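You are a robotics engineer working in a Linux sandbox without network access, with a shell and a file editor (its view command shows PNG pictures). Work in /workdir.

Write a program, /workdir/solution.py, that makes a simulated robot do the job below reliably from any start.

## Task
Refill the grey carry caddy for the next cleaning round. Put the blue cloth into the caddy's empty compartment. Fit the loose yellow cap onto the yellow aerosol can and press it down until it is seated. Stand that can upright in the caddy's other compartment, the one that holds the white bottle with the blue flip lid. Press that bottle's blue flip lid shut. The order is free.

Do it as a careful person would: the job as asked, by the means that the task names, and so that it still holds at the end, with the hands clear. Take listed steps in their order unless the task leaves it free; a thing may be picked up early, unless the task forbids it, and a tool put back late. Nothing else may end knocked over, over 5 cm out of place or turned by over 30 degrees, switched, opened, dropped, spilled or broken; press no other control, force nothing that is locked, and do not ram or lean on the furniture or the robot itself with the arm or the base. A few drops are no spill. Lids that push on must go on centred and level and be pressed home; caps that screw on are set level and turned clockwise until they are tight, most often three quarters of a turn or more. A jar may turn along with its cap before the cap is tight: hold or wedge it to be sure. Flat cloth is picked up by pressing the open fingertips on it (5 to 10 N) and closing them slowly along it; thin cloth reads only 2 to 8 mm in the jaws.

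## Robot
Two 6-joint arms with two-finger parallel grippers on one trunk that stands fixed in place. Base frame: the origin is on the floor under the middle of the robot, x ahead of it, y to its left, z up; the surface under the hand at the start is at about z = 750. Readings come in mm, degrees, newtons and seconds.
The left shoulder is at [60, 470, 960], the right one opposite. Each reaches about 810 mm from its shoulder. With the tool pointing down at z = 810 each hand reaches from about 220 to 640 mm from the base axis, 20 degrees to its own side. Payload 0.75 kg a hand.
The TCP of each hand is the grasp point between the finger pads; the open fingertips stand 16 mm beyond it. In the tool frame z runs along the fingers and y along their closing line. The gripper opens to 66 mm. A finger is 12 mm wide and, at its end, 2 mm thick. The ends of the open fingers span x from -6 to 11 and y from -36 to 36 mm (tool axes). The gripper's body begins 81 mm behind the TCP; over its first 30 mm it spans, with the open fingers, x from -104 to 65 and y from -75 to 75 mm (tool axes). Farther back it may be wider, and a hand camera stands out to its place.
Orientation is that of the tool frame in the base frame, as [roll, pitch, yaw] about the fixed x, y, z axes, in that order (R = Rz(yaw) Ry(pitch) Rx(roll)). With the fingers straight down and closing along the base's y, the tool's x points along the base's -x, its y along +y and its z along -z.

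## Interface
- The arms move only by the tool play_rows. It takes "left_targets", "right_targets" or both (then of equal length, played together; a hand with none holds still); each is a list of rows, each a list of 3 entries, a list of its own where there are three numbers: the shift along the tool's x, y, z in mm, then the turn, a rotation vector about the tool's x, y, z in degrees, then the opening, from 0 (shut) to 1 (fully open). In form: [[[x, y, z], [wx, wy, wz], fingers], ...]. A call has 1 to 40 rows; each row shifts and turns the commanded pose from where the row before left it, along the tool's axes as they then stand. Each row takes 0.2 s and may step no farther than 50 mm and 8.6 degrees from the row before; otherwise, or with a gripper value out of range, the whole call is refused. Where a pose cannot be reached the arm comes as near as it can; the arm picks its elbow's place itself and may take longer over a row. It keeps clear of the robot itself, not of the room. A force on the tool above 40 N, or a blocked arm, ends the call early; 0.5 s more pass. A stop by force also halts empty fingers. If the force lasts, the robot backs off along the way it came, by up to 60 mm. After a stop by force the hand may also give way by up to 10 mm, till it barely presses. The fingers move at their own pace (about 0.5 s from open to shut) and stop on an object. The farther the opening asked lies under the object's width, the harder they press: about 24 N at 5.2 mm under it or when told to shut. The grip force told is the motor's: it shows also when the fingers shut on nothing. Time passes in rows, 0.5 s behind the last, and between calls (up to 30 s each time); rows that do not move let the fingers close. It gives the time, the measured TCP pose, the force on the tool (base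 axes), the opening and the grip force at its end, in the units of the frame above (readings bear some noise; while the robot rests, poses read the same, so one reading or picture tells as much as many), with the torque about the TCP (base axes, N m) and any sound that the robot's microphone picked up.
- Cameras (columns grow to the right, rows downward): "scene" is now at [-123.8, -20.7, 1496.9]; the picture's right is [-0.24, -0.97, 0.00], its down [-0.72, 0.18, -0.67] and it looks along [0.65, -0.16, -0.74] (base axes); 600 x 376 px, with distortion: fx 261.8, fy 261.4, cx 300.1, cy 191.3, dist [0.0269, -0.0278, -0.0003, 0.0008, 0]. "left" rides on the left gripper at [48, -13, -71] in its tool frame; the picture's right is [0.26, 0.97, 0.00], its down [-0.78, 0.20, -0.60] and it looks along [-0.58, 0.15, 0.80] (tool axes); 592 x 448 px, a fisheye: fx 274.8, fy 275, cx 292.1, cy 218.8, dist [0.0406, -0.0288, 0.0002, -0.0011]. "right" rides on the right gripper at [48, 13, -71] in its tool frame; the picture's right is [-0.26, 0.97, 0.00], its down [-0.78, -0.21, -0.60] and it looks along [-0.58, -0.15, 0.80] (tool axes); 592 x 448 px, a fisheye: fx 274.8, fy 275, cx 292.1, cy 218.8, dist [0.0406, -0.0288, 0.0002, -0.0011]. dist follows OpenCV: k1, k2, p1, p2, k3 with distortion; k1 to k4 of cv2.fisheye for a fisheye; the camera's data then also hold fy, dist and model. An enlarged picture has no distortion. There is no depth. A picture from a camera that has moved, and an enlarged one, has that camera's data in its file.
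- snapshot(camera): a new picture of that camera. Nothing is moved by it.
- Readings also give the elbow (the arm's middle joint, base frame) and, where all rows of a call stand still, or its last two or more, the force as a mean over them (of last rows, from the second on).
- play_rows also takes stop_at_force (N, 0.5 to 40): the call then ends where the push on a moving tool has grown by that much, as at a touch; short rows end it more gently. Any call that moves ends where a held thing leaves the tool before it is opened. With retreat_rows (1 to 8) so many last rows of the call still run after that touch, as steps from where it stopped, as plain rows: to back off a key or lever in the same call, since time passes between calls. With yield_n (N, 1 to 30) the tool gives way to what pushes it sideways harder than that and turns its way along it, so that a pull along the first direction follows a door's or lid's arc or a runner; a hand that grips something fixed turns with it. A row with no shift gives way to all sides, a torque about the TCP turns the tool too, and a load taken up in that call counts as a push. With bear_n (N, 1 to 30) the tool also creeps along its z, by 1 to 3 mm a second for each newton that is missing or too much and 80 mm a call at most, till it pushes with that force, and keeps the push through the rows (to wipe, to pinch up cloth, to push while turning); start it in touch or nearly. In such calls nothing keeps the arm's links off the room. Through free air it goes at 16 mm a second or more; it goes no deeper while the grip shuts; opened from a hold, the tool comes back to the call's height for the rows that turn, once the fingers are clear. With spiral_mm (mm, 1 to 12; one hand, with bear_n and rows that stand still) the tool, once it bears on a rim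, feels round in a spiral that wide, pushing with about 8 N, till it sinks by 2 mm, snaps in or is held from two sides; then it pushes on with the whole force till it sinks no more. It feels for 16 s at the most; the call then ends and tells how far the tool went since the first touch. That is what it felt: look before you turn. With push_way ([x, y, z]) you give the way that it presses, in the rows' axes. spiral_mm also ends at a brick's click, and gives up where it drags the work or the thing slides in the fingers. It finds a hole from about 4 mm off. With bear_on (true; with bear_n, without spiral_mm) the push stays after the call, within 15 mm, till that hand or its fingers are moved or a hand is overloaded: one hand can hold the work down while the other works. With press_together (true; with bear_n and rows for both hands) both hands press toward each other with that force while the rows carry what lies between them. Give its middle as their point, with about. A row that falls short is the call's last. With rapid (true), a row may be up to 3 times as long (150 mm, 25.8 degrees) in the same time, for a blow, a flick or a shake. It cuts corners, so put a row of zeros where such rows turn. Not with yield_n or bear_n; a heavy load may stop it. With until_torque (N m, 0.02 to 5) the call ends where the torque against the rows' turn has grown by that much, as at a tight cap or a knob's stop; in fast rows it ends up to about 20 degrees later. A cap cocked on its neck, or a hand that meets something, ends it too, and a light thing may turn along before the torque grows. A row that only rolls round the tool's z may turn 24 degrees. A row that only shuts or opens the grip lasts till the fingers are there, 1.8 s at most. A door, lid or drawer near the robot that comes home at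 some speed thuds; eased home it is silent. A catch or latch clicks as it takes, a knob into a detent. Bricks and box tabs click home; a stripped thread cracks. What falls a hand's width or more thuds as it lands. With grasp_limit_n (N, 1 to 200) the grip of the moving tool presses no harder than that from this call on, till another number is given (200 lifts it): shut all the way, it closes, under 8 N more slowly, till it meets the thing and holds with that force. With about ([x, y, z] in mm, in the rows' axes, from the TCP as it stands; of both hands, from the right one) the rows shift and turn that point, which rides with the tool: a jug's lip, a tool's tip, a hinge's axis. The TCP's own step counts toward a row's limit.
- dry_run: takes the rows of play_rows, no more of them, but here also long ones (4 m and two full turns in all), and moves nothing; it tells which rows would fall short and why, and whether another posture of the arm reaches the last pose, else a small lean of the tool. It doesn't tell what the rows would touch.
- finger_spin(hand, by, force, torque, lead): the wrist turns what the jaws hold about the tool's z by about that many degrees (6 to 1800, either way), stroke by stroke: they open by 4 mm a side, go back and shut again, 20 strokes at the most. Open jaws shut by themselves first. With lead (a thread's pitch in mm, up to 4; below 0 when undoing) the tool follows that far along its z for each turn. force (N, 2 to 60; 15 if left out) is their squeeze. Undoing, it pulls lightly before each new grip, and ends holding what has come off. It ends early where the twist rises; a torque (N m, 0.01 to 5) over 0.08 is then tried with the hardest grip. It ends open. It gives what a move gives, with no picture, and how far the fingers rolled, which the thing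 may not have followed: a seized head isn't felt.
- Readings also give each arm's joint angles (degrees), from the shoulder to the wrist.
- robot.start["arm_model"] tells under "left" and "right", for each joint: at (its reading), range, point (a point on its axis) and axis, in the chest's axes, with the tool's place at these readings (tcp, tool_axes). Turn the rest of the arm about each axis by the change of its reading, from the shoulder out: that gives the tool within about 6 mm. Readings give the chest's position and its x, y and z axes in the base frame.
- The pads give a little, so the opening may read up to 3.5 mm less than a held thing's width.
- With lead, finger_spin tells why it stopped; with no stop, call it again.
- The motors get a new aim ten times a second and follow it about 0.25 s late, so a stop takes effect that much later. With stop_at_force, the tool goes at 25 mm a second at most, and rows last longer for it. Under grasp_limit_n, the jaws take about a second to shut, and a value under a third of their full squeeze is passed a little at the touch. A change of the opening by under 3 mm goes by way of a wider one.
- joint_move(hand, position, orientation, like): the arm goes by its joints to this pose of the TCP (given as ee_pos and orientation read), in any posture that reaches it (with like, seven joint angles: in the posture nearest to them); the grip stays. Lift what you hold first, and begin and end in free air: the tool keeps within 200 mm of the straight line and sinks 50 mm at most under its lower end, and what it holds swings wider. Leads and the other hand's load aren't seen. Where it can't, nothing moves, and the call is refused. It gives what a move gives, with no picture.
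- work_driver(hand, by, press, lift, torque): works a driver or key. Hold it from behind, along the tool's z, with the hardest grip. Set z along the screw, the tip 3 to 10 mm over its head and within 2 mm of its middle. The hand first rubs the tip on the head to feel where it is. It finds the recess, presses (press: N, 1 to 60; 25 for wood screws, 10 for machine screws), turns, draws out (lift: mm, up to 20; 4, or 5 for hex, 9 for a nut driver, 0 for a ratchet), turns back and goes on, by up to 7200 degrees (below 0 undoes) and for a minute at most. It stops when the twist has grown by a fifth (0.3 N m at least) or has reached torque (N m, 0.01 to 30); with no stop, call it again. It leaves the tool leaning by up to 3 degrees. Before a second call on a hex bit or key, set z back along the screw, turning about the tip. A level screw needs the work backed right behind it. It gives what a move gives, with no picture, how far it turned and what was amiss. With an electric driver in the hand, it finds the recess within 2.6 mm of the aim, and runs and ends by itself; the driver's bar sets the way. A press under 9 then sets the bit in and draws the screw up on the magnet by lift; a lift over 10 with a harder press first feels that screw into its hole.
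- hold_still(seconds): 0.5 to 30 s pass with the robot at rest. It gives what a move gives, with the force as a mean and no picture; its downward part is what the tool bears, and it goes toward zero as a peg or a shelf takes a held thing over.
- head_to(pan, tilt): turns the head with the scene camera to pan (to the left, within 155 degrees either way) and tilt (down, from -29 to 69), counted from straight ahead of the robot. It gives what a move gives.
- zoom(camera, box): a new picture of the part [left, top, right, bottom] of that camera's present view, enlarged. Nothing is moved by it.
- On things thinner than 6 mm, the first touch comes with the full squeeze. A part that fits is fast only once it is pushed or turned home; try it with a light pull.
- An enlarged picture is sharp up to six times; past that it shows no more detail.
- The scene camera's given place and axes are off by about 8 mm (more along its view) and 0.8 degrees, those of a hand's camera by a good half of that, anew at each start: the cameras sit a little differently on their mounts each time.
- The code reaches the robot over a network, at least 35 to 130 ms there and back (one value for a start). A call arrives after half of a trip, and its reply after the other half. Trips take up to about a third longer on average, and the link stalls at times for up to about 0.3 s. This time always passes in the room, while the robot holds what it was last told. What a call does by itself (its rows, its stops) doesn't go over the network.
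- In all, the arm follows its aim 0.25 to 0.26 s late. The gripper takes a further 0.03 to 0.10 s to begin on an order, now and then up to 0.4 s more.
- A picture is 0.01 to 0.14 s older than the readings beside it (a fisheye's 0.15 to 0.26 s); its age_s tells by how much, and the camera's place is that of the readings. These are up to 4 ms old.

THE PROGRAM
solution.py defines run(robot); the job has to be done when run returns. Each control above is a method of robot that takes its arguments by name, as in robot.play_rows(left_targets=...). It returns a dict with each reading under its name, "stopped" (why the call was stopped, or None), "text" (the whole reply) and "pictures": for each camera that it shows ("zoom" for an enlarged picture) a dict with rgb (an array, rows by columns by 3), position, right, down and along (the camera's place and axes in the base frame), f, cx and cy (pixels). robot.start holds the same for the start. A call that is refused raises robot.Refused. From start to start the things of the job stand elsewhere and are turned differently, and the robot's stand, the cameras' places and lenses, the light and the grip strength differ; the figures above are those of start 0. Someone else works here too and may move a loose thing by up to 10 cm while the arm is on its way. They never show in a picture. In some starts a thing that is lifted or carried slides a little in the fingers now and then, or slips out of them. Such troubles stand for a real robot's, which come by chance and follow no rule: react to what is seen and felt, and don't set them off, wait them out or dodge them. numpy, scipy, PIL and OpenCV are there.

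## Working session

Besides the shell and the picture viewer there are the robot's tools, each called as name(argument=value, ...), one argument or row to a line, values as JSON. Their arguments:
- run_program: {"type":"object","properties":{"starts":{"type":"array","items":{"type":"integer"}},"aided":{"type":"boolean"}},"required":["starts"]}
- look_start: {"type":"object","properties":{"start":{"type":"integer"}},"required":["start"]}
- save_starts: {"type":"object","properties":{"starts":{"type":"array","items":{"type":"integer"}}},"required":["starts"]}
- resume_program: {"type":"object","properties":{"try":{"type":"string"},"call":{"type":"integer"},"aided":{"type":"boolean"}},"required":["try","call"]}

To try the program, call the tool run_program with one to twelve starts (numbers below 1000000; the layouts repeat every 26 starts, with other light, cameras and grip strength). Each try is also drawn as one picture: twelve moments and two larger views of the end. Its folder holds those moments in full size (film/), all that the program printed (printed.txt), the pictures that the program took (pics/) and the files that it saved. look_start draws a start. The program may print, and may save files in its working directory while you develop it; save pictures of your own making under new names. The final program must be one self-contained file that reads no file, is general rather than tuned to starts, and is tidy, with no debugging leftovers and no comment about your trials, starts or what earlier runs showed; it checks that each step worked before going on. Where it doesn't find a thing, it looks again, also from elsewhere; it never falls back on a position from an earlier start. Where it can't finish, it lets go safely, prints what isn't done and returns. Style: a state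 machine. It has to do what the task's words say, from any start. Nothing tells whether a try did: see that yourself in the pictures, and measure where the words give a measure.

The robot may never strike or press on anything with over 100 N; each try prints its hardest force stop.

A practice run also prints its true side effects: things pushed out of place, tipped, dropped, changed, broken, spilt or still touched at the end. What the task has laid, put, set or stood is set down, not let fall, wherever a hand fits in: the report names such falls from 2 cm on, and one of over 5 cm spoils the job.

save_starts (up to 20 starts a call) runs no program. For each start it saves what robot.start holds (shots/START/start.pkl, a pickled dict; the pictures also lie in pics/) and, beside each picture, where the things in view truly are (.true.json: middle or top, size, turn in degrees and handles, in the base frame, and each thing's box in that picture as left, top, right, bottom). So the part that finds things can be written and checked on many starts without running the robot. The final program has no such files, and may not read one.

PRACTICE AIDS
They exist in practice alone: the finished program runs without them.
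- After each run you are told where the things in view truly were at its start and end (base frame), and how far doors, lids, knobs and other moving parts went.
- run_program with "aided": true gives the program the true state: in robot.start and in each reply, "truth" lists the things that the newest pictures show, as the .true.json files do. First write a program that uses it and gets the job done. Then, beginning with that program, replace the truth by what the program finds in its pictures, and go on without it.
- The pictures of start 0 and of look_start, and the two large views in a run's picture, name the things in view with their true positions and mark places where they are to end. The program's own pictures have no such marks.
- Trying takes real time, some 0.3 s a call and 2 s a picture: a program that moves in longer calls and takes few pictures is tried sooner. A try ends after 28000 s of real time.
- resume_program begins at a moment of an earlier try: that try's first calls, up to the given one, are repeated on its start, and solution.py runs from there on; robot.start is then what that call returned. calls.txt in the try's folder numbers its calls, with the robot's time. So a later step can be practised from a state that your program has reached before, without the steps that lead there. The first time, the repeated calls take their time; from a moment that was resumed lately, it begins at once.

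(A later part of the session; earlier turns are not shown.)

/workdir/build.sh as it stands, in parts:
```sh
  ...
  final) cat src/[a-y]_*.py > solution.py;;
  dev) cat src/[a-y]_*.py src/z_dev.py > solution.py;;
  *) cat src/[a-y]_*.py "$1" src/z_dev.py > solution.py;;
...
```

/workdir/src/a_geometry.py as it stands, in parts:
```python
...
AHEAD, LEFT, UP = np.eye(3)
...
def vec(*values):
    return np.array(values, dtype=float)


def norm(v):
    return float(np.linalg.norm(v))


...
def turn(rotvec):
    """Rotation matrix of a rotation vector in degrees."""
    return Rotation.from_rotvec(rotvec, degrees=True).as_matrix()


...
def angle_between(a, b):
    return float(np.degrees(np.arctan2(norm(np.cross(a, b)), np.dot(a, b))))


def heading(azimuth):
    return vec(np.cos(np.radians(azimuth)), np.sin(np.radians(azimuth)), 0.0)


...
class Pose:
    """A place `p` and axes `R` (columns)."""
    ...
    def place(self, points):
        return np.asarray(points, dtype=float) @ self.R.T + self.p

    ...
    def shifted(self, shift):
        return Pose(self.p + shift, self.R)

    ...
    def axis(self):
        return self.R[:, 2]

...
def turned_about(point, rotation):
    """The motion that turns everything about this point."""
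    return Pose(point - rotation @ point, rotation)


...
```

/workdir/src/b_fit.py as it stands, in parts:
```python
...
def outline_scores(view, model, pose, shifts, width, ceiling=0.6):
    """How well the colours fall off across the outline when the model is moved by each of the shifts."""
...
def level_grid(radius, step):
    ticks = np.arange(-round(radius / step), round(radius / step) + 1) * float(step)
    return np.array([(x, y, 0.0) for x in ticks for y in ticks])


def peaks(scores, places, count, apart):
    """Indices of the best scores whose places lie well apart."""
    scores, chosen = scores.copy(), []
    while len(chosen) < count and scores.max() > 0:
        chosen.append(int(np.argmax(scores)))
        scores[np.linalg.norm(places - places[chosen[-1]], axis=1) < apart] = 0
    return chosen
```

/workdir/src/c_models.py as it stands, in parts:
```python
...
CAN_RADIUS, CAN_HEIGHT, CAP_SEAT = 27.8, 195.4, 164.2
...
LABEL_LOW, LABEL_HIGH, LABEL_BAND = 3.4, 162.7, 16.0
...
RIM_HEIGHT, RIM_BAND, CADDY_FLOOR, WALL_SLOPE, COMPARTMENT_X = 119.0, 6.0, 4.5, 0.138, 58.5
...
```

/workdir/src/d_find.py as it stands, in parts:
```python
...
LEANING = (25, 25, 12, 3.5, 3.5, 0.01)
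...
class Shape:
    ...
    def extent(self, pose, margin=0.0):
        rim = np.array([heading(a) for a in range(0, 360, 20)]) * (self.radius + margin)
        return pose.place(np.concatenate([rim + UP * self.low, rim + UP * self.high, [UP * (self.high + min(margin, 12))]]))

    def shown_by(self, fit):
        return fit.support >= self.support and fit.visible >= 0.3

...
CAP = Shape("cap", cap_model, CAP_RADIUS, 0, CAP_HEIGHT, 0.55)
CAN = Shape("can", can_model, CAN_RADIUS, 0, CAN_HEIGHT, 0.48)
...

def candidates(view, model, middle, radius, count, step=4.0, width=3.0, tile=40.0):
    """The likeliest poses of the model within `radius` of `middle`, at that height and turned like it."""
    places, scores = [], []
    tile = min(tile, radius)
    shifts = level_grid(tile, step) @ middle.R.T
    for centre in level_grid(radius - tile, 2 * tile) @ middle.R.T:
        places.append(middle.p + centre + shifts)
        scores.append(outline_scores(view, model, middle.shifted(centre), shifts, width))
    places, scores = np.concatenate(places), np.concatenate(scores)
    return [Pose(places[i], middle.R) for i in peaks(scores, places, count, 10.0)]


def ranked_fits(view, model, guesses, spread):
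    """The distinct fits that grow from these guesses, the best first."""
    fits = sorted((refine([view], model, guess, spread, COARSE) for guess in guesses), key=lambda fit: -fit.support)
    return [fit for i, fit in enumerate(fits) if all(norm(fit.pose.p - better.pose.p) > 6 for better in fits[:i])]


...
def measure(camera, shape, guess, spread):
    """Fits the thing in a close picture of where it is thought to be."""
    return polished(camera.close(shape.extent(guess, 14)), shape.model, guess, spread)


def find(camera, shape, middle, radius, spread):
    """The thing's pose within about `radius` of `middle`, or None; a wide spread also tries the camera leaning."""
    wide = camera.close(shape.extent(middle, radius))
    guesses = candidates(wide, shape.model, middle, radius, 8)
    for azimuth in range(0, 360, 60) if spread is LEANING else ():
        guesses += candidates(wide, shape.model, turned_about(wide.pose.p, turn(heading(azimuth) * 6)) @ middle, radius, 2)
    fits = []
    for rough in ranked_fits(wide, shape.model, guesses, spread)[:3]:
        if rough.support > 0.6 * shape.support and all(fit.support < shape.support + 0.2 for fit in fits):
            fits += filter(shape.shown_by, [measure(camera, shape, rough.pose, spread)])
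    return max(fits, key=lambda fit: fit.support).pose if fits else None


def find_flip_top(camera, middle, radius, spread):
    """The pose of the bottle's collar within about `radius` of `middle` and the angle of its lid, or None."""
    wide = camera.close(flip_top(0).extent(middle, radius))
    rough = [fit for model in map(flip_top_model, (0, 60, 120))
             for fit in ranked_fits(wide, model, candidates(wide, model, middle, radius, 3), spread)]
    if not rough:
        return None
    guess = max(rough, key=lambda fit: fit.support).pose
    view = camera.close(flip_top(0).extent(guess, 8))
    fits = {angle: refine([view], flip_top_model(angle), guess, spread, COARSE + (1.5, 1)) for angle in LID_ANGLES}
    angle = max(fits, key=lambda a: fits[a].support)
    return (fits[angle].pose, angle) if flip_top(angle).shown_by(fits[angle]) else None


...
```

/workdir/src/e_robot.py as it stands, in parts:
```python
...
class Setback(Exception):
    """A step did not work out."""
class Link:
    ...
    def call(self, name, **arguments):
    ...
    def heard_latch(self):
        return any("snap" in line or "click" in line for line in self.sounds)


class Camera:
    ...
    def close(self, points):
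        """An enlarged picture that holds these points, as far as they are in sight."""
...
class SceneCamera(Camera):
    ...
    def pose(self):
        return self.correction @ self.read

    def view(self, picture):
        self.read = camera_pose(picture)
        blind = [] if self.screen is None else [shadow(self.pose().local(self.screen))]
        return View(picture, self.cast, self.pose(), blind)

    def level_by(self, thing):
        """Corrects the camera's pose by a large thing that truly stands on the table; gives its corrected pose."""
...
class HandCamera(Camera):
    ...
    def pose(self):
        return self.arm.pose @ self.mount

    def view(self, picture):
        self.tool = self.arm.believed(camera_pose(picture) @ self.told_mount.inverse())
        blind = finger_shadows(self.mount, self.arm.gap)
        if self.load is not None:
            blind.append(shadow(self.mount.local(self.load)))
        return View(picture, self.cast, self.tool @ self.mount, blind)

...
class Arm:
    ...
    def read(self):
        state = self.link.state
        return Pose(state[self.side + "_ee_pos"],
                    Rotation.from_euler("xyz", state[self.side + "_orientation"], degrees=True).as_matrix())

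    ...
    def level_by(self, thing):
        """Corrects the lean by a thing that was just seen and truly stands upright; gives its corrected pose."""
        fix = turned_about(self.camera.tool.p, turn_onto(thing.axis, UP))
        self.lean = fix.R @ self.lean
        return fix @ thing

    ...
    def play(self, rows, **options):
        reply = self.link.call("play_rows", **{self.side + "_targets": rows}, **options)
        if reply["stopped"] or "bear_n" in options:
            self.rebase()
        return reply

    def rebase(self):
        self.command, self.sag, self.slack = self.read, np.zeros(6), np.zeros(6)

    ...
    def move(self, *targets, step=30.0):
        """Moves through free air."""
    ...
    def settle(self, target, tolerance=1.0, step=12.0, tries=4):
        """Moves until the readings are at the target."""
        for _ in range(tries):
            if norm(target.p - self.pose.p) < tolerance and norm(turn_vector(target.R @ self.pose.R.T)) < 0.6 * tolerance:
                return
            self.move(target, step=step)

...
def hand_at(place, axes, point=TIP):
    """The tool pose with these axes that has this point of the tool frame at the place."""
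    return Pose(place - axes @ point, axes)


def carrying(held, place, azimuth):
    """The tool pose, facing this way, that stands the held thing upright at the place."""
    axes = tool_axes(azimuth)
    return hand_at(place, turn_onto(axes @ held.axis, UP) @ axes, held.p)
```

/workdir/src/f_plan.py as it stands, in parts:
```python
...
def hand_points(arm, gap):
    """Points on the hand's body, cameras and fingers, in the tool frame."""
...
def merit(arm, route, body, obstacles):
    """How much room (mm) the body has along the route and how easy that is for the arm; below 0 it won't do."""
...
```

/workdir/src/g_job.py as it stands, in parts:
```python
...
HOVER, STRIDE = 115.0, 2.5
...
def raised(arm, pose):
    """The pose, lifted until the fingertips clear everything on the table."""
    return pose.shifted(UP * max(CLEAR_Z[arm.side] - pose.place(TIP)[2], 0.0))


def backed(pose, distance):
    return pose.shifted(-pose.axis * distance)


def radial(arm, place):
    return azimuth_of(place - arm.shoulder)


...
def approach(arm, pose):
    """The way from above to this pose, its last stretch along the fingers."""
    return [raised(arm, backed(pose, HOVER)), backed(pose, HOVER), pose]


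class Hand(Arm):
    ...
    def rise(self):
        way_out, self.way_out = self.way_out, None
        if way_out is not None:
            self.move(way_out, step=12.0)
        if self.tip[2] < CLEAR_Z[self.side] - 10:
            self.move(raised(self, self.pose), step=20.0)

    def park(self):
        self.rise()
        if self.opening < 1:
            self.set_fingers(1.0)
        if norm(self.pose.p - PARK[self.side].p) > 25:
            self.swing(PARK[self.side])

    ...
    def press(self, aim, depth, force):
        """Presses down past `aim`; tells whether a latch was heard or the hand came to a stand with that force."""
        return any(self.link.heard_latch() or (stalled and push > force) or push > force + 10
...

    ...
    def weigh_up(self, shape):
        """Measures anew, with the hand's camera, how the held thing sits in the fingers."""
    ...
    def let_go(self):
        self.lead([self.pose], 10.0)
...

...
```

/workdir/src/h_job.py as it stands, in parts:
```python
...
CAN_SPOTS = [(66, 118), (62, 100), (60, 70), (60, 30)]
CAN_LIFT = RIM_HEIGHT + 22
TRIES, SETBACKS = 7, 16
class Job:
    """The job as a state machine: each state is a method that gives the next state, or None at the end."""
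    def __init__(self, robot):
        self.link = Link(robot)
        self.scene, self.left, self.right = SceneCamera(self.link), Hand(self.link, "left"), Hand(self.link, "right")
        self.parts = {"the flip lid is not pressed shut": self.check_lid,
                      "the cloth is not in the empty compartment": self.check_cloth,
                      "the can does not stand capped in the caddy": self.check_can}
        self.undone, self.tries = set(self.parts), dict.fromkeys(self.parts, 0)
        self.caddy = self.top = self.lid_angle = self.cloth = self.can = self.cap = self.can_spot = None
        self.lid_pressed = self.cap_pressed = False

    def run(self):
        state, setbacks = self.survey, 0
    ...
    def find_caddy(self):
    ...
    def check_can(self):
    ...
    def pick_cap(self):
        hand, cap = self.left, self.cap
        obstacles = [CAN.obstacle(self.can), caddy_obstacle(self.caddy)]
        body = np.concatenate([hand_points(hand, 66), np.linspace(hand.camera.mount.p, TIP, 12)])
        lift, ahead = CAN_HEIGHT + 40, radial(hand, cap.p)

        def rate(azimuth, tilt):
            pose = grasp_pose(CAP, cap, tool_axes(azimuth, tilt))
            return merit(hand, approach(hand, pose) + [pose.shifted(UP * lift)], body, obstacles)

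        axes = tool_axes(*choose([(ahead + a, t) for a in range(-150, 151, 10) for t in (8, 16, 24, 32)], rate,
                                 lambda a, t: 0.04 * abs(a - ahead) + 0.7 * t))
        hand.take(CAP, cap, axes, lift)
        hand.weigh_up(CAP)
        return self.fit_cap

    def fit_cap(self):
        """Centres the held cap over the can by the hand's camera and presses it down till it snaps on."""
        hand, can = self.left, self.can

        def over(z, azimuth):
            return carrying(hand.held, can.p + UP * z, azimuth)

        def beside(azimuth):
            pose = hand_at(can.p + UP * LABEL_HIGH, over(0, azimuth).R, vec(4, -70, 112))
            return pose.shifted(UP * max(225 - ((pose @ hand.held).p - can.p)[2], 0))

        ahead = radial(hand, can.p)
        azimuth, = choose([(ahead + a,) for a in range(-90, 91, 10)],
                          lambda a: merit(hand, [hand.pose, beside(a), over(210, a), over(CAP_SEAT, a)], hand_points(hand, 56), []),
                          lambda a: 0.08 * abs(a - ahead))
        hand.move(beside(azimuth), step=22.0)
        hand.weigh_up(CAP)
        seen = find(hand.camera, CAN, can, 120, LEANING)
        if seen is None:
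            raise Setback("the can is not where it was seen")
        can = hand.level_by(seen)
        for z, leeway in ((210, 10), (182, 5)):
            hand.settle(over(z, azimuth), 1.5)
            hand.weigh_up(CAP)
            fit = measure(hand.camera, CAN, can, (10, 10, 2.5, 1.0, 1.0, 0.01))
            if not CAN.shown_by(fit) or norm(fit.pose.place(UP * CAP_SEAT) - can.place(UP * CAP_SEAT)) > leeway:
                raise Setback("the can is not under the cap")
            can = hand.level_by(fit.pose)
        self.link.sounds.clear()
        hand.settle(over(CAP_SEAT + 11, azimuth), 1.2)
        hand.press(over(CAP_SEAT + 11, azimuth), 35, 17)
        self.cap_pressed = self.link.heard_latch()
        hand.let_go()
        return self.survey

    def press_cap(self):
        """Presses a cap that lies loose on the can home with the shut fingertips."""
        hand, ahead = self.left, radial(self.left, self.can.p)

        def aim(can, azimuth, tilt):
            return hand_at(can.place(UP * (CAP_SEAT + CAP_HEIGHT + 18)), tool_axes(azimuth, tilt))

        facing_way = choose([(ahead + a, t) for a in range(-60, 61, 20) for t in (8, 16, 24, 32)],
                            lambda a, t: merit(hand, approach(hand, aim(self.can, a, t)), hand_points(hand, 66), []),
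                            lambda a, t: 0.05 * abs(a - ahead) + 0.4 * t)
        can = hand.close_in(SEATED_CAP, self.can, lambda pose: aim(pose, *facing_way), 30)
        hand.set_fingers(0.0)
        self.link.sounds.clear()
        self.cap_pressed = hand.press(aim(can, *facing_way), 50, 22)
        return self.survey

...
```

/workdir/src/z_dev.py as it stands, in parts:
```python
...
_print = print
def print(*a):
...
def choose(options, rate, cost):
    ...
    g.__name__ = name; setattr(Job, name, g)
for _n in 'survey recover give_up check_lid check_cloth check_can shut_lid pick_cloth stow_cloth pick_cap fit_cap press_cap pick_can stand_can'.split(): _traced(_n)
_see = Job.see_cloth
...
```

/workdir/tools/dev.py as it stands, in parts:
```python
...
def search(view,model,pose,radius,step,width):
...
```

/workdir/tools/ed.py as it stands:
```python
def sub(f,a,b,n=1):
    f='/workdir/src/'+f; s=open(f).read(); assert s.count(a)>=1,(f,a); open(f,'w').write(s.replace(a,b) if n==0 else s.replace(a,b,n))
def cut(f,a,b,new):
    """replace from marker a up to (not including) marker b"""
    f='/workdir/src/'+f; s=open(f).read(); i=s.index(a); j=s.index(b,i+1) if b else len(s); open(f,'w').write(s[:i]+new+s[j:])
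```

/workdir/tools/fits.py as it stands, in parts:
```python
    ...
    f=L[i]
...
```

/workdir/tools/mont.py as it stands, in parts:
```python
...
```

```bash
cd /workdir && grep -B12 -A1 "^Setback" runs/022_start56/log.txt | grep -v "flip_top" | cut -c1-170; echo; awk '/== fit_cap 208/{f=1} f' runs/022_start56/log.txt | head -40 | cut -c1-170; for s in 43 45 48 49 50 51 54 55 56; do echo $s; awk '/== stand_can/{f=1} /== survey/{f=0} f' runs/022_start$s/log.txt | grep "capped_can" | cut -c1-140; done
```

```text
      fit22 close can [273.  156.6 746.7] tilt [-0.1 -0.4 -0. ] sup 0.66 vis 1.00 moved [ 2.2  0.4 -2.2]
      fit23 wide cap [414.1 212.2 749.8] tilt [ 0. -0. -0.] sup 1.00 vis 0.33 moved [0. 0. 0.]
      fit24 close cap [414.4 212.1 749.8] tilt [ 0. -0. -0.] sup 1.00 vis 0.34 moved [ 0.4 -0.1  0. ]
   -> pick_cap {'caddy': array([ 432.1, -147.5,  750. ]), 'top': array([ 489.3, -258.1,  960.9]), 'can': array([273. , 156.6, 750. ]), 'cap': array([414.4, 212.1, 750. ])
== pick_cap 91s
   chose [-106.    8.] merit 60.0
   #58 99s l19 [424.4, 228.9, 1019.6] [-180    7   74] F [-12   8  -3] g 65.9  
      fit25 calib fingers [ 0.4  0.5 -0.7] tilt [-0.  0.  0.] sup 0.76 vis 0.96 moved [0.4 0.5 1.3]
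      fit26 wide cap [437.  242.7 745.7] tilt [ 3.6 -3.3 -0. ] sup 0.84 vis 1.00 moved [0. 0. 0.]
      fit27 close cap [437.4 242.9 746.5] tilt [ 4.2 -3.7 -0. ] sup 0.70 vis 1.00 moved [0.4 0.2 0.9]
      fit28 close cap [430.  235.3 744.6] tilt [-4.6  6.1 -0.4] sup 0.66 vis 1.00 moved [-0.8 -5.1  1.6]
      fit29 close cap [437.2 234.1 736.3] tilt [-5.2 -4.5  0.1] sup 0.95 vis 1.00 moved [-1.2 -1.5 -8. ]
Setback in pick_cap: the cap is now 48 mm from where it was seen.
== recover 99s
--
      fit47 close cap [417.2 213.2 979.5] tilt [-1.   0.3 -0.3] sup 0.92 vis 0.78 moved [ 1.4 -0.8  1.1]
== fit_cap 132s
   chose [-55.8] merit 60.0
         TRUE lid [ 318.  207. 1015.] tilt 2
   #94 135s l10 [325.1, 204.2, 1026.2] [175   6 124] F [ 10 -10   3] g 55.1  
      fit48 close cap [323.1 205.9 987.4] tilt [-0.3 -0.5 50.4] sup 0.98 vis 0.78 moved [ 0.5 -0.7 -0.1]
      fit49 wide can [282.9 169.7 741.1] tilt [ 1.9 -1.4  0.1] sup 0.77 vis 0.88 moved [0. 0. 0.]
      fit50 close can [283.1 168.8 743.3] tilt [ 1.3 -1.3  0.1] sup 0.87 vis 0.89 moved [ 0.2 -0.8  2.2]
         TRUE lid [271. 165. 983.] tilt 3
   #98 142s l7 [278.7, 160.1, 994.6] [174   6 124] F [ 2 -1  6] g 55.1  
      fit51 close cap [276.7 162.4 956. ] tilt [ 0.6 -0.  50.5] sup 0.89 vis 0.79 moved [1.  0.2 0. ]
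      fit52 close can [283.2 153.6 746.5] tilt [-1.1 -0.3  0.1] sup 0.79 vis 0.28 moved [ 6.6 -8.7  1.3]
Setback in fit_cap: the can is not under the cap.
== recover 142s

== fit_cap 208s
   chose [-55.8] merit 60.0
         TRUE lid [ 319.  206. 1013.] tilt 2
   #153 211s l9 [325.8, 204.3, 1025.2] [175   6 124] F [11 -9  3] g 55.1  
      fit73 close cap [324.3 204.3 985.7] tilt [-0.2 -0.2 49.9] sup 0.94 vis 0.78 moved [ 0.3 -0.9 -0.3]
      fit74 wide can [281.7 165.7 741.7] tilt [ 0.6 -1.1  0. ] sup 0.80 vis 0.90 moved [0. 0. 0.]
      fit75 close can [282.4 168.2 743.4] tilt [ 1.2 -1.2 -0. ] sup 0.84 vis 0.91 moved [0.6 2.4 1.7]
         TRUE lid [273. 166. 983.] tilt 2
   #157 218s l7 [279.8, 162.2, 995.6] [174   6 124] F [ 1 -1  6] g 55.1  
         TRUE lid [271. 165. 982.] tilt 3
   #158 218s l2 [278.0, 161.1, 994.4] [174   6 124] F [ 2 -2  6] g 55.1  
      fit76 close cap [276.9 162.  954.9] tilt [ 1.  -0.2 49.9] sup 0.92 vis 0.77 moved [ 0.8  0.2 -0.3]
      fit77 close can [283.2 153.7 746.5] tilt [-1.  -0.4 -0. ] sup 0.87 vis 0.36 moved [ 6.6 -8.7  1.4]
         TRUE lid [276. 162. 955.] tilt 1
   #161 221s l4 [281.6, 158.4, 967.4] [174   7 124] F [-1 -3  6] g 55.1  
         TRUE lid [279. 162. 955.] tilt 1
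   #162 222s l2 [284.8, 157.8, 967.1] [174   8 123] F [-7  8 -1] g 55.1  
   #163 223s l2 [283.6, 157.9, 968.2] [174   7 124] F [ 1  1 -7] g 55.1  
      fit78 close cap [282.5 158.3 929.3] tilt [ 1.1  0.2 50.4] sup 0.90 vis 0.78 moved [ 0.6 -0.2  0.3]
      fit79 close can [280.4 157.9 747.9] tilt [ 0.  0. -0.] sup 0.79 vis 0.48 moved [-1.1 -0.1  1.5]
         TRUE lid [278. 160. 951.] tilt 0
   #166 225s l2 [283.8, 156.7, 963.4] [174   8 124] F [  9 -12   1] g 55.1  
         TRUE lid [277. 162. 948.] tilt 0
   #167 226s l2 [282.4, 158.1, 960.8] [174   8 124] F [  9 -12   0] g 55.1  
         TRUE lid [275. 161. 950.] tilt 0
   #168 227s l2 [280.1, 157.0, 962.2] [174   8 124] F [ 2  0 -9] g 55.1  
   #169 228s l2 [281.0, 156.9, 962.5] [174   8 124] F [-7 11 -3] g 55.1  
         TRUE lid [277. 162. 948.] tilt 0
   #170 229s l2 [282.4, 158.1, 960.5] [174   8 124] F [-1 -2  6] g 55.1  
         TRUE lid [276. 163. 946.] tilt 0
   #171 230s l2 [282.0, 158.9, 958.7] [174   8 124] F [ 1 -2  6] g 55.1  
         TRUE lid [277. 163. 943.] tilt 0
   #172 231s l2 [282.0, 158.8, 955.7] [174   8 124] F [ 0 -1  6] g 55.1  
   #173 232s l2 [282.1, 158.9, 953.9] [174   8 124] F [ 0 -2  7] g 55.1  
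         TRUE lid [277. 162. 941.] tilt 1
   #174 233s l2 [282.2, 158.5, 953.0] [174   9 124] F [ 1 -2 12] g 55.1  
         TRUE furniture polish can [277. 162. 848.] tilt 0
   #175 234s l2 [282.6, 158.2, 952.0] [174   9 124] F [ 2 -4 16] g 55.1  !! ['heard: snap']
   #176 235s l2 [282.7, 158.6, 952.4] [174   9 124] F [ 3 -8 12] g 55.1  
   #177 236s l1 [282.7, 158.6, 952.4] [174   9 124] F [ 3 -9 11] g 55.1  
43
      fit76 wide capped_can [447.1 133.5 887.8] tilt [1.2 0.4 0.2] sup 0.80 vis 1.00 moved [0. 0. 0.]
      fit77 close capped_can [447.3 133.6 887.5] tilt [1.3 0.4 0.2] sup 0.72 vis 1.00 moved [ 0.2  0.1 -0.3]
      fit78 close capped_can [454.6 134.5 901.4] tilt [1.3 0.4 0.2] sup 0.47 vis 1.00 moved [-1.9 -0.6  2.1]
      fit79 close capped_can [453.3 134.2 902.9] tilt [1.3 0.4 0.2] sup 0.48 vis 1.00 moved [-8.  -1.4 -2.4]
45
      fit60 wide capped_can [506.6 105.5 899.2] tilt [-0.4  0.9 14.7] sup 0.78 vis 1.00 moved [0. 0. 0.]
      fit61 close capped_can [507.5 105.4 899. ] tilt [-0.4  0.9 14.7] sup 0.73 vis 1.00 moved [ 0.9 -0.1 -0.3]
      fit62 close capped_can [508.1 105.4 898.8] tilt [-0.4  0.9 14.7] sup 0.70 vis 0.93 moved [-13.4  -2.4  -7.5]
      fit63 close capped_can [504.6 104.6 884. ] tilt [-0.4  0.9 14.7] sup 0.42 vis 1.00 moved [ 3.9  0.3 -2.4]
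48
      fit59 wide capped_can [425.1 202.7 861.2] tilt [  2.    0.4 -39.4] sup 0.66 vis 0.94 moved [0. 0. 0.]
      fit60 close capped_can [426.2 203.  860.3] tilt [  2.    0.4 -39.4] sup 0.58 vis 1.00 moved [ 1.1  0.3 -0.9]
49
      fit70 wide capped_can [491.1 205.2 891. ] tilt [0.8 0.5 0.8] sup 0.73 vis 1.00 moved [0. 0. 0.]
      fit71 close capped_can [491.4 205.2 891. ] tilt [0.8 0.6 0.8] sup 0.66 vis 1.00 moved [ 0.3  0.  -0.1]
      fit72 close capped_can [495.5 206.8 888.6] tilt [0.8 0.5 0.8] sup 0.62 vis 0.93 moved [-15.1  -5.5  -4.6]
      fit73 close capped_can [487.2 204.3 862.6] tilt [0.8 0.5 0.8] sup 0.29 vis 1.00 moved [ 5.5  2.  -4.2]
50
      fit59 wide capped_can [485.  111.  888.2] tilt [0.6 0.1 5.5] sup 0.74 vis 1.00 moved [0. 0. 0.]
      fit60 close capped_can [485.1 111.  888.3] tilt [0.6 0.1 5.5] sup 0.61 vis 1.00 moved [ 0.  -0.   0.1]
      fit61 close capped_can [484.4 110.9 888.7] tilt [0.6 0.1 5.5] sup 0.63 vis 0.91 moved [-17.5  -2.5  -4.3]
      fit62 close capped_can [501.2 113.  894.1] tilt [0.4 0.1 5.5] sup 0.43 vis 0.98 moved [-9.1 -1.7 -2.2]
51
      fit61 wide capped_can [475.4  93.1 888.2] tilt [-1.4  1.1 10.1] sup 0.78 vis 1.00 moved [0. 0. 0.]
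      fit62 close capped_can [475.2  93.  888.3] tilt [-1.4  1.1 10.1] sup 0.64 vis 1.00 moved [-0.3 -0.   0.1]
      fit63 close capped_can [476.1  93.1 887.7] tilt [-1.4  1.1 10.1] sup 0.57 vis 0.91 moved [-0.9 -0.1 15.4]
      fit64 close capped_can [481.5  93.5 859.2] tilt [-1.2  1.  10.1] sup 0.41 vis 1.00 moved [ 7.4  0.8 -5.9]
54
      fit60 wide capped_can [510.   74.7 904.2] tilt [-0.1 -0.3 10.1] sup 0.79 vis 1.00 moved [0. 0. 0.]
      fit61 close capped_can [509.3  74.9 904.4] tilt [-0.1 -0.3 10.1] sup 0.63 vis 1.00 moved [-0.6  0.2  0.2]
      fit62 close capped_can [509.7  75.  904.1] tilt [-0.1 -0.3 10.1] sup 0.64 vis 1.00 moved [-8.3  6.4  4. ]
      fit63 close capped_can [515.   75.7 893.4] tilt [-0.1 -0.3 10.1] sup 0.40 vis 1.00 moved [5.  1.  5.2]
55
      fit74 wide capped_can [483.6  68.2 901. ] tilt [-1.7 -0.  -0.3] sup 0.81 vis 1.00 moved [0. 0. 0.]
      fit75 close capped_can [483.4  68.1 901.1] tilt [-1.7 -0.  -0.3] sup 0.74 vis 1.00 moved [-0.2 -0.   0.1]
      fit76 close capped_can [487.1  68.7 902.5] tilt [-1.7 -0.  -0.3] sup 0.48 vis 0.94 moved [-10.   -1.5  -6.5]
      fit77 close capped_can [483.9  68.1 901. ] tilt [-1.8 -0.  -0.3] sup 0.67 vis 0.90 moved [ 4.4  0.8 13.3]
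56
      fit96 wide capped_can [501.3  77.8 909.8] tilt [-2.5  0.9 19.3] sup 0.72 vis 0.94 moved [0. 0. 0.]
      fit97 close capped_can [500.2  77.7 910.6] tilt [-2.5  0.9 19.3] sup 0.67 vis 1.00 moved [-1.1 -0.1  0.8]
      fit98 close capped_can [504.5  76.6 880.3] tilt [-2.7  1.  19.3] sup 0.40 vis 1.00 moved [ 0.7 -0.3 -0.5]
```

```bash
cd /workdir && cat > tools/seq.py <<'E'
import sys,glob,re
for d in sorted(sum([glob.glob('/workdir/runs/%s*'%a) for a in sys.argv[2:]],[])):
    st='';out=[]
    for l in open(d+'/log.txt'):
        if l.startswith('=='):
            st=l.split()[1]
            if st in sys.argv[1].split(','): out.append('\n    ['+st+']')
        if st not in sys.argv[1].split(','): continue
        if 'wide' in l: out.append('|')
        m=re.search(r'fit(\d+) close (\w+) \[(.*?)\] tilt \[(.*?)\] sup ([\d.]+)',l)
        if m: t=m[4].split(); out.append('%s%s(%.0f,%.0f)%s'%(m[1],m[2][2],float(t[0]),float(t[1]),m[5][1:]))
    print(d.split('/')[-1][:12],' '.join(out))
E
python3 tools/seq.py pick_cap,fit_cap 022; python3 tools/fits.py 022_start56 27 28 29 
```

```text
022_start43 
    [pick_cap] | 27p(-1,-2).71 28p(7,-12).77 
    [pick_cap] | 42p(4,-3).60 43p(-7,8).98 | 45p(-1,0).93 | 47p(-0,-0).92 48p(0,0).92 49p(0,0).98 
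    [fit_cap] 50p(-0,-0).90 | 52n(-1,2).68 53p(1,-1).89 54n(-0,1).71 55p(-0,0).85 56n(-0,-0).71
022_start45 
    [pick_cap] | 27p(2,-2).74 | 29p(-0,-0).92 | 31p(-0,-0).92 32p(-0,-0).93 33p(0,1).98 
    [fit_cap] 34p(-0,-0).89 | 36n(-2,1).68 37p(-0,0).81 38n(0,0).86 39p(-0,-0).84 40n(-0,-0).77
022_start46 
    [pick_cap] | 27p(-1,4).86 | 29p(-0,-1).90 | 31p(0,-0).86 32p(0,-0).85 33p(-0,-0).95 
    [fit_cap] 34p(-0,0).97 | 36n(2,2).73 37p(1,0).88 38n(1,-1).79 39p(-0,0).85 40n(-0,-0).81
022_start48 
    [pick_cap] | 28p(2,-4).88 | 30p(-0,-0).94 | 32p(-0,0).90 33p(-0,0).96 34p(-1,1).97 
    [fit_cap] 35p(-0,-0).94 | 37n(1,2).88 38p(1,-1).94 39n(-0,-0).98 40p(0,0).95 41n(-0,-0).95
022_start49 
    [pick_cap] | 26p(-0,-2).79 | 28p(-0,-0).89 | 30p(0,-0).88 31p(-0,-0).90 32p(-0,0).97 
    [fit_cap] 33p(-1,-2).89 | 35n(0,2).83 36p(2,1).93 37n(0,-1).69 38p(0,1).93 39n(-0,-0).71
022_start50 
    [pick_cap] | 27p(-1,2).85 | 29p(-0,-0).87 | 31p(0,-0).87 32p(0,-0).89 33p(0,-0).96 
    [fit_cap] 34p(0,-0).89 | 36n(1,2).85 37p(1,0).96 38n(1,-0).90 39p(-0,0).93 40n(0,-0).89
022_start51 
    [pick_cap] | 28p(3,-4).73 29p(6,-5).70 30p(8,-8).63 | 32p(-3,2).95 | 34p(-0,-0).94 35p(-0,-0).92 36p(-0,0).97 
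    [fit_cap] 37p(0,-1).92 | 39n(0,0).88 40p(-0,1).94 41n(-1,1).88 42p(0,1).89 43n(-0,-0).85
022_start52 
    [pick_cap] | 27p(1,-3).79 | 29p(-0,-0).72 | 31p(-0,0).85 32p(-0,0).97 33p(-0,-1).95 
    [fit_cap] 34p(-0,-0).98 | 36n(1,1).89 37p(-0,-1).94 38n(-1,-1).90 39p(0,-0).94 40n(-0,0).90
022_start53 
    [pick_cap] | 27p(-1,1).67 28p(-5,-10).67 | 30p(-0,0).70 | 32p(-0,-0).70 33p(-0,-0).81 34p(-1,-0).97 
    [fit_cap] 35p(1,-0).88 | 37n(1,1).85 38p(-1,0).92 39n(0,0).96 40p(-0,-0).92 41n(-0,-0).91
022_start54 
    [pick_cap] | 28p(1,-3).77 | 30p(-1,1).88 | 32p(-0,0).87 33p(-0,-0).87 34p(-0,-0).92 
    [fit_cap] 35p(-1,-0).85 | 37n(0,1).76 38p(0,1).92 39n(0,0).93 40p(0,-0).91 41n(-0,0).88
022_start55 
    [pick_cap] | 26p(-0,-2).82 | 28p(-0,-0).88 | 30p(-0,-0).89 31p(-0,-0).85 32p(-0,-0).95 
    [fit_cap] 33p(0,1).94 | 35n(0,2).72 36p(0,1).89 37n(-0,0).84 38p(0,1).90 39n(-0,0).80
022_start56 
    [pick_cap] | 27p(4,-4).70 28p(-5,6).66 29p(-5,-4).95 
    [pick_cap] | 41p(9,1).75 | 43p(-1,0).69 | 45p(-0,0).80 46p(-0,-0).78 47p(-1,0).92 
    [fit_cap] 48p(-0,-0).98 | 50n(1,-1).87 51p(1,-0).89 52n(-1,-0).79 
    [pick_cap] | 64p(-0,1).64 65p(-0,1).63 66p(-0,1).64 | 68p(-1,0).71 | 70p(-0,0).81 71p(-0,-0).76 72p(-1,0).94 
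    [fit_cap] 73p(-0,-0).94 | 75n(1,-1).84 76p(1,-0).92 77n(-1,-0).87 78p(1,0).90 79n(0,0).79
```

View /workdir/view/a.png

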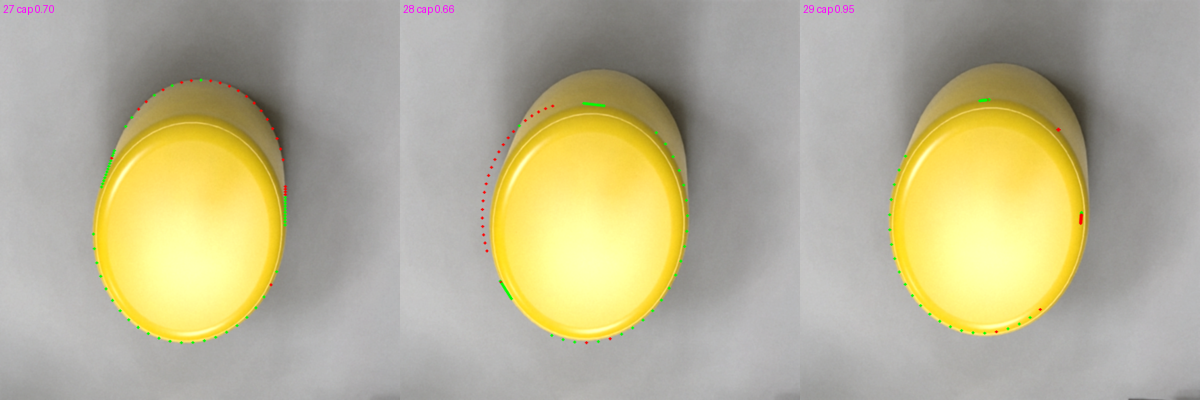

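```bash
cd /workdir && python3 - <<'E'
import sys; sys.path.insert(0,'tools')
from ed import *
cut('d_find.py','def candidates','def ranked_fits','''def candidates(view, model, middle, radius, count, lean=(0, 0, 0)):
    """The likeliest poses of the model within `radius` of `middle`, at that height and turned like it, if the camera
    leans by this rotation vector."""
    places, scores, tile = [], [], min(40.0, radius)
    middle = turned_about(view.pose.p, turn(lean)) @ middle
    shifts = level_grid(tile, 4.0) @ turn(lean).T
    for centre in level_grid(radius - tile, 2 * tile) @ turn(lean).T:
        places.append(middle.p + centre + shifts)
        scores.append(outline_scores(view, model, middle.shifted(centre), shifts, 3.0))
    places, scores = np.concatenate(places), np.concatenate(scores)
    return [Pose(places[i], middle.R) for i in peaks(scores, places, count, 10.0)]


''')
cut('d_find.py','def find(camera','def find_flip_top','''def find(camera, shape, middle, radius, spread):
    """The thing's pose within about `radius` of `middle`, or None; a wide spread also tries the camera leaning."""
    def worth(fit):
        return fit.support - (angle_between(fit.pose.axis, middle.axis) / 25) ** 2

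    wide = camera.close(shape.extent(middle, radius))
    guesses = candidates(wide, shape.model, middle, radius, 8)
    for azimuth in range(0, 360, 60) if spread is LEANING else ():
        guesses += candidates(wide, shape.model, middle, radius, 2, heading(azimuth) * 6)
    fits = []
    for rough in sorted(ranked_fits(wide, shape.model, guesses, spread), key=worth, reverse=True)[:3]:
        if rough.support > 0.6 * shape.support and all(worth(fit) < shape.support + 0.12 for fit in fits):
            fits += filter(shape.shown_by, [measure(camera, shape, rough.pose, spread)])
    return max(fits, key=worth).pose if fits else None


''')
sub('g_job.py','''    """The way from above to this pose, its last stretch along the fingers."""
    return [raised(arm, backed(pose, HOVER)), backed(pose, HOVER), pose]''','''    """The way to this pose from a high one that shows its place aslant, the last stretch along the fingers."""
    hover = backed(pose, HOVER)
    return [raised(arm, hover.shifted(pose.R[:, 0] * 80 * pose.axis[2] ** 2)), hover, pose]''')
sub('g_job.py','''        self.rise()
        if self.opening < 1:''','''        self.rise()
        self.lean = np.eye(3)
        if self.opening < 1:''')
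cut('h_job.py','        hand.weigh_up(CAP)\n        return self.fit_cap','    def press_cap','''        hand.weigh_up(CAP)
        self.looks = 0
        return self.bring_cap

    def bring_cap(self):
        """Carries the cap to the can's side, from where the hand's camera finds the can."""
        hand, can = self.left, self.can
        self.looks += 1
        if self.looks > 4:
            raise Setback("the cap could not be brought over the can")

        def route(azimuth):
            over = carrying(hand.held, can.p + UP * CAP_OVER, azimuth)
            beside = hand_at(can.p + UP * LABEL_HIGH, over.R, vec(4, -70, 112))
            beside = beside.shifted(UP * max(over.p[2] + 15 - beside.p[2], 0))
            return [hand.pose.shifted(UP * max(over.p[2] - hand.pose.p[2], 0)), beside, over,
                    over.shifted(UP * (CAP_SEAT - CAP_OVER))]

        ahead = radial(hand, can.p)
        self.facing, = choose([(ahead + a,) for a in range(-90, 91, 10)],
                              lambda a: merit(hand, route(a), hand_points(hand, 56), []), lambda a: 0.08 * abs(a - ahead))
        hand.move(*route(self.facing)[:2], step=22.0)
        hand.weigh_up(CAP)
        seen = find(hand.camera, CAN, can, 140, LEANING)
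        if seen is None:
            raise Setback("the can is not where it was seen")
        self.can = hand.level_by(seen)
        return self.fit_cap if norm(self.can.p - can.p) < 50 else self.bring_cap

    def fit_cap(self):
        """Centres the held cap over the can by the hand's camera and presses it down till it snaps on."""
        hand = self.left

        def over(z, beyond=0):
            return carrying(hand.held, self.can.p + UP * z + heading(self.facing) * beyond, self.facing)

        for z, beyond, leeway in ((CAP_OVER, 12, 16), (CAP_OVER - 10, 0, 8), (CAP_SEAT + 18, 0, 5)):
            hand.settle(over(z, beyond), 1.5 + beyond / 4)
            hand.weigh_up(CAP)
            fit = measure(hand.camera, CAN, self.can, (10, 10, 2.5, 1.0, 1.0, 0.01))
            if not CAN.shown_by(fit) or norm(fit.pose.place(UP * CAP_SEAT) - self.can.place(UP * CAP_SEAT)) > leeway:
                return self.bring_cap
            self.can = hand.level_by(fit.pose)
        self.link.sounds.clear()
        hand.settle(over(CAP_SEAT + 11), 1.2)
        hand.press(over(CAP_SEAT + 11), 35, 17)
        self.cap_pressed = self.link.heard_latch()
        hand.let_go()
        return self.survey

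''')
sub('h_job.py','CAN_LIFT = RIM_HEIGHT + 22','CAN_LIFT, CAP_OVER = RIM_HEIGHT + 22, CAN_HEIGHT + 17')
sub('h_job.py','''        self.lid_pressed = self.cap_pressed = False
''','''        self.lid_pressed = self.cap_pressed = False
        self.facing = self.looks = 0
''')
sub('z_dev.py','pick_cap fit_cap','pick_cap bring_cap fit_cap')
E
cat > exp7.py <<'E'
def run(robot):
    """drop the cap from the carrying height, again and again while it lands upright"""
    J = Job(robot)
    for h in (J.right, J.left): h.park()
    J.caddy = J.find_caddy()
    for n in range(3):
        try:
            if J.check_can().__name__ != 'pick_cap': break
            J.pick_cap()
        except Setback as e:
            _print(e); break
        hand = J.left
        rows = [[[0, 0, 0], [0, 0, 0], 0.0]] + [[(hand.read.R.T @ vec(-12, 12, 0)).tolist(), [0, 0, 0], o] for o in (0, 0, 1, 1, 1)]
        hand.opening = 1.0; hand.play(rows); hand.rebase(); hand.held = hand.way_back = hand.camera.load = None
        J.link.call('hold_still', seconds=3)
        hand.park()
        r = J.link.call('snapshot', camera='scene')
        T = [t for t in r['truth'] if t['name'] == 'lid' and max(t['size']) > 50]
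        _print(J.link.n, T, J.link.sounds[-2:])
        if not T or T[0].get('tilt', 0) > 10: break
E
./build.sh exp7.py; python3 tools/t12.py 0 1 2 3 8 10 15 22
```

```text
0 [390. -90.] [360. 166.] [ 45 -10] m59 | [90] m60 | [180  14   0] m33 | [-143    8] m47 | [-80  63] m134 || m37 -105 (66, 118) fold 53 room 20 1.1s
1 [ 390. -140.] [338. 102.] [ 45 -10] m59 | [90] m60 | [180  14   0] m33 | [-59   8] m55 | [-90  70] m127 || m34 -100 (66, 118) fold 53 room 16 1.1s
2 [ 440. -140.] [305.  93.] [55 -5] m56 | [90] m60 | [180  14   0] m33 | [-35   8] m60 | [-100   70] m97 || m20 -90 (66, 118) fold 48 room 8 1.0s
3 [ 440. -140.] [226. 166.] [55 -5] m56 | [90] m60 | [180  14   0] m33 | [-35   8] m60 | [-120   70] m100 || m20 -90 (66, 118) fold 48 room 8 1.1s
8 [440. -90.] [260. 201.] [55 -5] m55 | [90] m60 | [180  14 -35] m33 | [-29   8] m60 | [-110   70] m117 || m28 -100 (66, 118) fold 45 room 16 1.1s
10 [ 440. -140.] [338. 115.] [55 -5] m56 | [90] m60 | [180  14   0] m33 | [-75   8] m56 | [-90  70] m101 || m20 -90 (66, 118) fold 48 room 8 1.0s
15 [440. -40.] [227. 172.] [55  0] m57 | [90] m60 | [180  14 -70] m33 | [-23   8] m60 | [-120   70] m129 || m35 -100 (66, 118) fold 54 room 16 1.2s
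22 [390. -40.] [384. 242.] [ 50 -10] m59 | [90] m60 | [180  14 -35] m33 | [-36   8] m24 | [-70  49] m135 || m37 -105 (66, 118) fold 54 room 18 1.2s
```

run_program(
  starts=[0,2,4,6,9,13],
  aided=true,
)

```text
start 0: the program ran to its end; ended at 37 s after 35 calls; force stops 0; side effects: none; picture: runs/023_start0/film.png
truly, at the start (base frame, mm): cleaning cloth middle [320.0, -452.0, 753.0], its own corners [[183.0, -332.0, 753.0], [200.0, -588.0, 753.0], [457.0, -572.0, 754.0], [440.0, -315.0, 755.0]], 100% lying open; caddy top [332.0, -90.0, 755.0], turned -90.0 degrees; furniture polish can middle [360.0, 166.0, 847.0], turned 116.0 degrees; cream cleaner flip lid middle [482.0, -201.0, 977.0], turned to 120.0 degrees (shut 0.0, open 150.0); cream cleaner middle [449.0, -201.0, 857.0], turned -90.0 degrees; carry caddy middle [390.0, -90.0, 856.0], turned -90.0 degrees; lid middle [370.0, 270.0, 776.0], turned -90.0 degrees
truly, at the end (base frame, mm): cleaning cloth middle [320.0, -452.0, 753.0], its own corners [[183.0, -332.0, 753.0], [200.0, -588.0, 753.0], [457.0, -572.0, 754.0], [440.0, -315.0, 755.0]], 100% lying open; caddy top [332.0, -90.0, 755.0], turned -90.0 degrees; furniture polish can middle [360.0, 166.0, 847.0], turned 116.0 degrees; cream cleaner flip lid middle [482.0, -201.0, 977.0], turned to 120.0 degrees (shut 0.0, open 150.0); lid middle [297.0, 295.0, 779.0], turned -92.0 degrees
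truly, parts that move: cream cleaner flip lid turns from 0 (shut) to 150 (open) degrees: 120 at the start, 120 to 120 on the way, 120 at the end
35 [{'name': 'lid', 'centre': [297.0, 295.0, 779.0], 'size': [57.0, 57.0, 52.0], 'yaw': -92.0, 'tilt': 90, 'foot_top_z': [750.0, 807.0]}] ['heard: thud']

start 2: the program ran to its end; ended at 40 s after 35 calls; force stops 0; side effects: none; picture: runs/023_start2/film.png
truly, at the start (base frame, mm): cleaning cloth middle [370.0, -502.0, 753.0], its own corners [[232.0, -382.0, 753.0], [249.0, -638.0, 753.0], [507.0, -622.0, 754.0], [490.0, -365.0, 755.0]], 100% lying open; caddy top [381.0, -140.0, 755.0], turned -90.0 degrees; furniture polish can middle [305.0, 93.0, 847.0], turned 49.0 degrees; cream cleaner flip lid middle [532.0, -251.0, 977.0], turned to 120.0 degrees (shut 0.0, open 150.0); cream cleaner middle [498.0, -250.0, 857.0], turned -90.0 degrees; carry caddy middle [440.0, -140.0, 856.0], turned -90.0 degrees
truly, at the end (base frame, mm): cleaning cloth middle [370.0, -502.0, 753.0], its own corners [[232.0, -382.0, 753.0], [249.0, -638.0, 753.0], [507.0, -622.0, 754.0], [490.0, -365.0, 755.0]], 100% lying open; caddy top [381.0, -140.0, 755.0], turned -90.0 degrees; furniture polish can middle [305.0, 93.0, 847.0], turned 49.0 degrees; cream cleaner flip lid middle [532.0, -251.0, 977.0], turned to 120.0 degrees (shut 0.0, open 150.0)
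truly, parts that move: cream cleaner flip lid turns from 0 (shut) to 150 (open) degrees: 120 at the start, 120 to 120 on the way, 120 at the end
35 [] ['heard: thud']

start 4: the program ran to its end; ended at 43 s after 34 calls; force stops 0; side effects: none; picture: runs/023_start4/film.png
truly, at the start (base frame, mm): cleaning cloth middle [370.0, -502.0, 753.0], its own corners [[233.0, -382.0, 753.0], [250.0, -638.0, 753.0], [507.0, -622.0, 754.0], [490.0, -365.0, 755.0]], 100% lying open; caddy top [381.0, -140.0, 755.0], turned -90.0 degrees; furniture polish can middle [275.0, 162.0, 847.0], turned -24.0 degrees; cream cleaner flip lid middle [532.0, -251.0, 977.0], turned to 120.0 degrees (shut 0.0, open 150.0); cream cleaner middle [498.0, -250.0, 857.0], turned -90.0 degrees; carry caddy middle [440.0, -140.0, 856.0], turned -90.0 degrees
truly, at the end (base frame, mm): cleaning cloth middle [370.0, -502.0, 753.0], its own corners [[233.0, -382.0, 753.0], [250.0, -638.0, 753.0], [507.0, -622.0, 754.0], [490.0, -365.0, 755.0]], 100% lying open; caddy top [381.0, -140.0, 755.0], turned -90.0 degrees; furniture polish can middle [275.0, 162.0, 847.0], turned -24.0 degrees; cream cleaner flip lid middle [532.0, -251.0, 977.0], turned to 120.0 degrees (shut 0.0, open 150.0)
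truly, parts that move: cream cleaner flip lid turns from 0 (shut) to 150 (open) degrees: 120 at the start, 120 to 120 on the way, 120 at the end
34 [] ['heard: thud']

start 6: the program ran to its end; ended at 42 s after 32 calls; force stops 0; side effects: none; picture: runs/023_start6/film.png
truly, at the start (base frame, mm): cleaning cloth middle [370.0, -502.0, 753.0], its own corners [[233.0, -382.0, 753.0], [250.0, -638.0, 753.0], [507.0, -622.0, 754.0], [490.0, -365.0, 755.0]], 100% lying open; caddy top [381.0, -140.0, 755.0], turned -90.0 degrees; furniture polish can middle [300.0, 248.0, 847.0], turned 119.0 degrees; cream cleaner flip lid middle [532.0, -251.0, 977.0], turned to 120.0 degrees (shut 0.0, open 150.0); carry caddy middle [440.0, -140.0, 856.0], turned -90.0 degrees; cream cleaner middle [498.0, -250.0, 857.0], turned -90.0 degrees
truly, at the end (base frame, mm): cleaning cloth middle [370.0, -502.0, 753.0], its own corners [[233.0, -382.0, 753.0], [250.0, -638.0, 753.0], [507.0, -622.0, 754.0], [490.0, -365.0, 755.0]], 100% lying open; caddy top [381.0, -140.0, 755.0], turned -90.0 degrees; furniture polish can middle [300.0, 248.0, 847.0], turned 119.0 degrees; caddy top [498.0, -139.0, 755.0], turned -90.0 degrees; cream cleaner flip lid middle [532.0, -251.0, 977.0], turned to 120.0 degrees (shut 0.0, open 150.0)
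truly, parts that move: cream cleaner flip lid turns from 0 (shut) to 150 (open) degrees: 120 at the start, 120 to 120 on the way, 120 at the end
32 [] ['heard: thud']

start 9: the program ran to its end; ended at 39 s after 34 calls; force stops 0; side effects: none; picture: runs/023_start9/film.png
truly, at the start (base frame, mm): cleaning cloth middle [370.0, -502.0, 753.0], its own corners [[232.0, -382.0, 753.0], [249.0, -638.0, 753.0], [507.0, -622.0, 754.0], [490.0, -365.0, 755.0]], 100% lying open; caddy top [381.0, -140.0, 755.0], turned -90.0 degrees; furniture polish can middle [251.0, 243.0, 847.0], turned -81.0 degrees; cream cleaner flip lid middle [532.0, -251.0, 977.0], turned to 120.0 degrees (shut 0.0, open 150.0); cream cleaner middle [498.0, -250.0, 857.0], turned -90.0 degrees; carry caddy middle [440.0, -140.0, 856.0], turned -90.0 degrees
truly, at the end (base frame, mm): cleaning cloth middle [370.0, -502.0, 753.0], its own corners [[232.0, -382.0, 753.0], [249.0, -638.0, 753.0], [507.0, -622.0, 754.0], [490.0, -365.0, 755.0]], 100% lying open; caddy top [381.0, -140.0, 755.0], turned -90.0 degrees; furniture polish can middle [251.0, 243.0, 847.0], turned -81.0 degrees; cream cleaner flip lid middle [532.0, -251.0, 977.0], turned to 120.0 degrees (shut 0.0, open 150.0)
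truly, parts that move: cream cleaner flip lid turns from 0 (shut) to 150 (open) degrees: 120 at the start, 120 to 120 on the way, 120 at the end
34 [] ['heard: thud']

start 13: the program ran to its end; ended at 71 s after 63 calls; force stops 0; side effects: polish/cap was dropped, not set down; picture: runs/023_start13/film.png
truly, at the start (base frame, mm): cleaning cloth middle [320.0, -452.0, 753.0], its own corners [[182.0, -332.0, 753.0], [199.0, -588.0, 753.0], [457.0, -572.0, 754.0], [440.0, -315.0, 755.0]], 100% lying open; caddy top [331.0, -90.0, 755.0], turned -90.0 degrees; furniture polish can middle [352.0, 148.0, 847.0], turned -29.0 degrees; cream cleaner flip lid middle [482.0, -201.0, 976.0], turned to 120.1 degrees (shut 0.0, open 150.0); cream cleaner middle [448.0, -200.0, 857.0], turned -90.0 degrees; carry caddy middle [390.0, -90.0, 856.0], turned -90.0 degrees; lid middle [370.0, 270.0, 776.0], turned -90.0 degrees
truly, at the end (base frame, mm): cleaning cloth middle [320.0, -452.0, 753.0], its own corners [[182.0, -332.0, 753.0], [199.0, -588.0, 753.0], [457.0, -572.0, 754.0], [440.0, -315.0, 755.0]], 100% lying open; caddy top [331.0, -90.0, 755.0], turned -90.0 degrees; furniture polish can middle [352.0, 148.0, 847.0], turned -29.0 degrees; cream cleaner flip lid middle [482.0, -201.0, 976.0], turned to 120.1 degrees (shut 0.0, open 150.0)
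truly, parts that move: cream cleaner flip lid turns from 0 (shut) to 150 (open) degrees: 120.1 at the start, 120.1 to 120.1 on the way, 120.1 at the end
36 [{'name': 'lid', 'centre': [343.0, 291.0, 776.0], 'size': [57.0, 57.0, 52.0], 'yaw': -91.0, 'tilt': 0, 'foot_top_z': [750.0, 802.0]}] ['heard: thud']
63 [] ['heard: thud', 'heard: thud']
```

```bash
cd /workdir && ls runs/023_start2 runs/023_start2/film runs/023_start2/pics | head -60; python3 tools/mont.py view/a.png 3 600 $(for s in 0 2 4 6 9 13; do ls runs/023_start$s/pics/*scene.png | tail -1; done)
```

```text
runs/023_start2:
calls.txt
film
film.png
fits.pkl
log.txt
pics
printed.txt
solution.py

runs/023_start2/film:
00_0s.png
01_6s.png
02_6s.png
03_6s.png
04_12s.png
05_18s.png
06_25s.png
07_31s.png
08_37s.png
09_37s.png
10_40s.png
11_40s.png

runs/023_start2/pics:
000_left.json
000_left.png
000_right.json
000_right.png
000_scene.json
000_scene.png
005_scene.json
005_scene.png
006_zoom.json
006_zoom.png
007_zoom.json
007_zoom.png
008_zoom.json
008_zoom.png
009_zoom.json
009_zoom.png
010_zoom.json
010_zoom.png
011_zoom.json
011_zoom.png
012_zoom.json
012_zoom.png
015_left.json
015_left.png
016_zoom.json
016_zoom.png
017_zoom.json
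017_zoom.png
018_zoom.json
018_zoom.png
022_zoom.json
022_zoom.png
023_zoom.json
023_zoom.png
027_zoom.json
```

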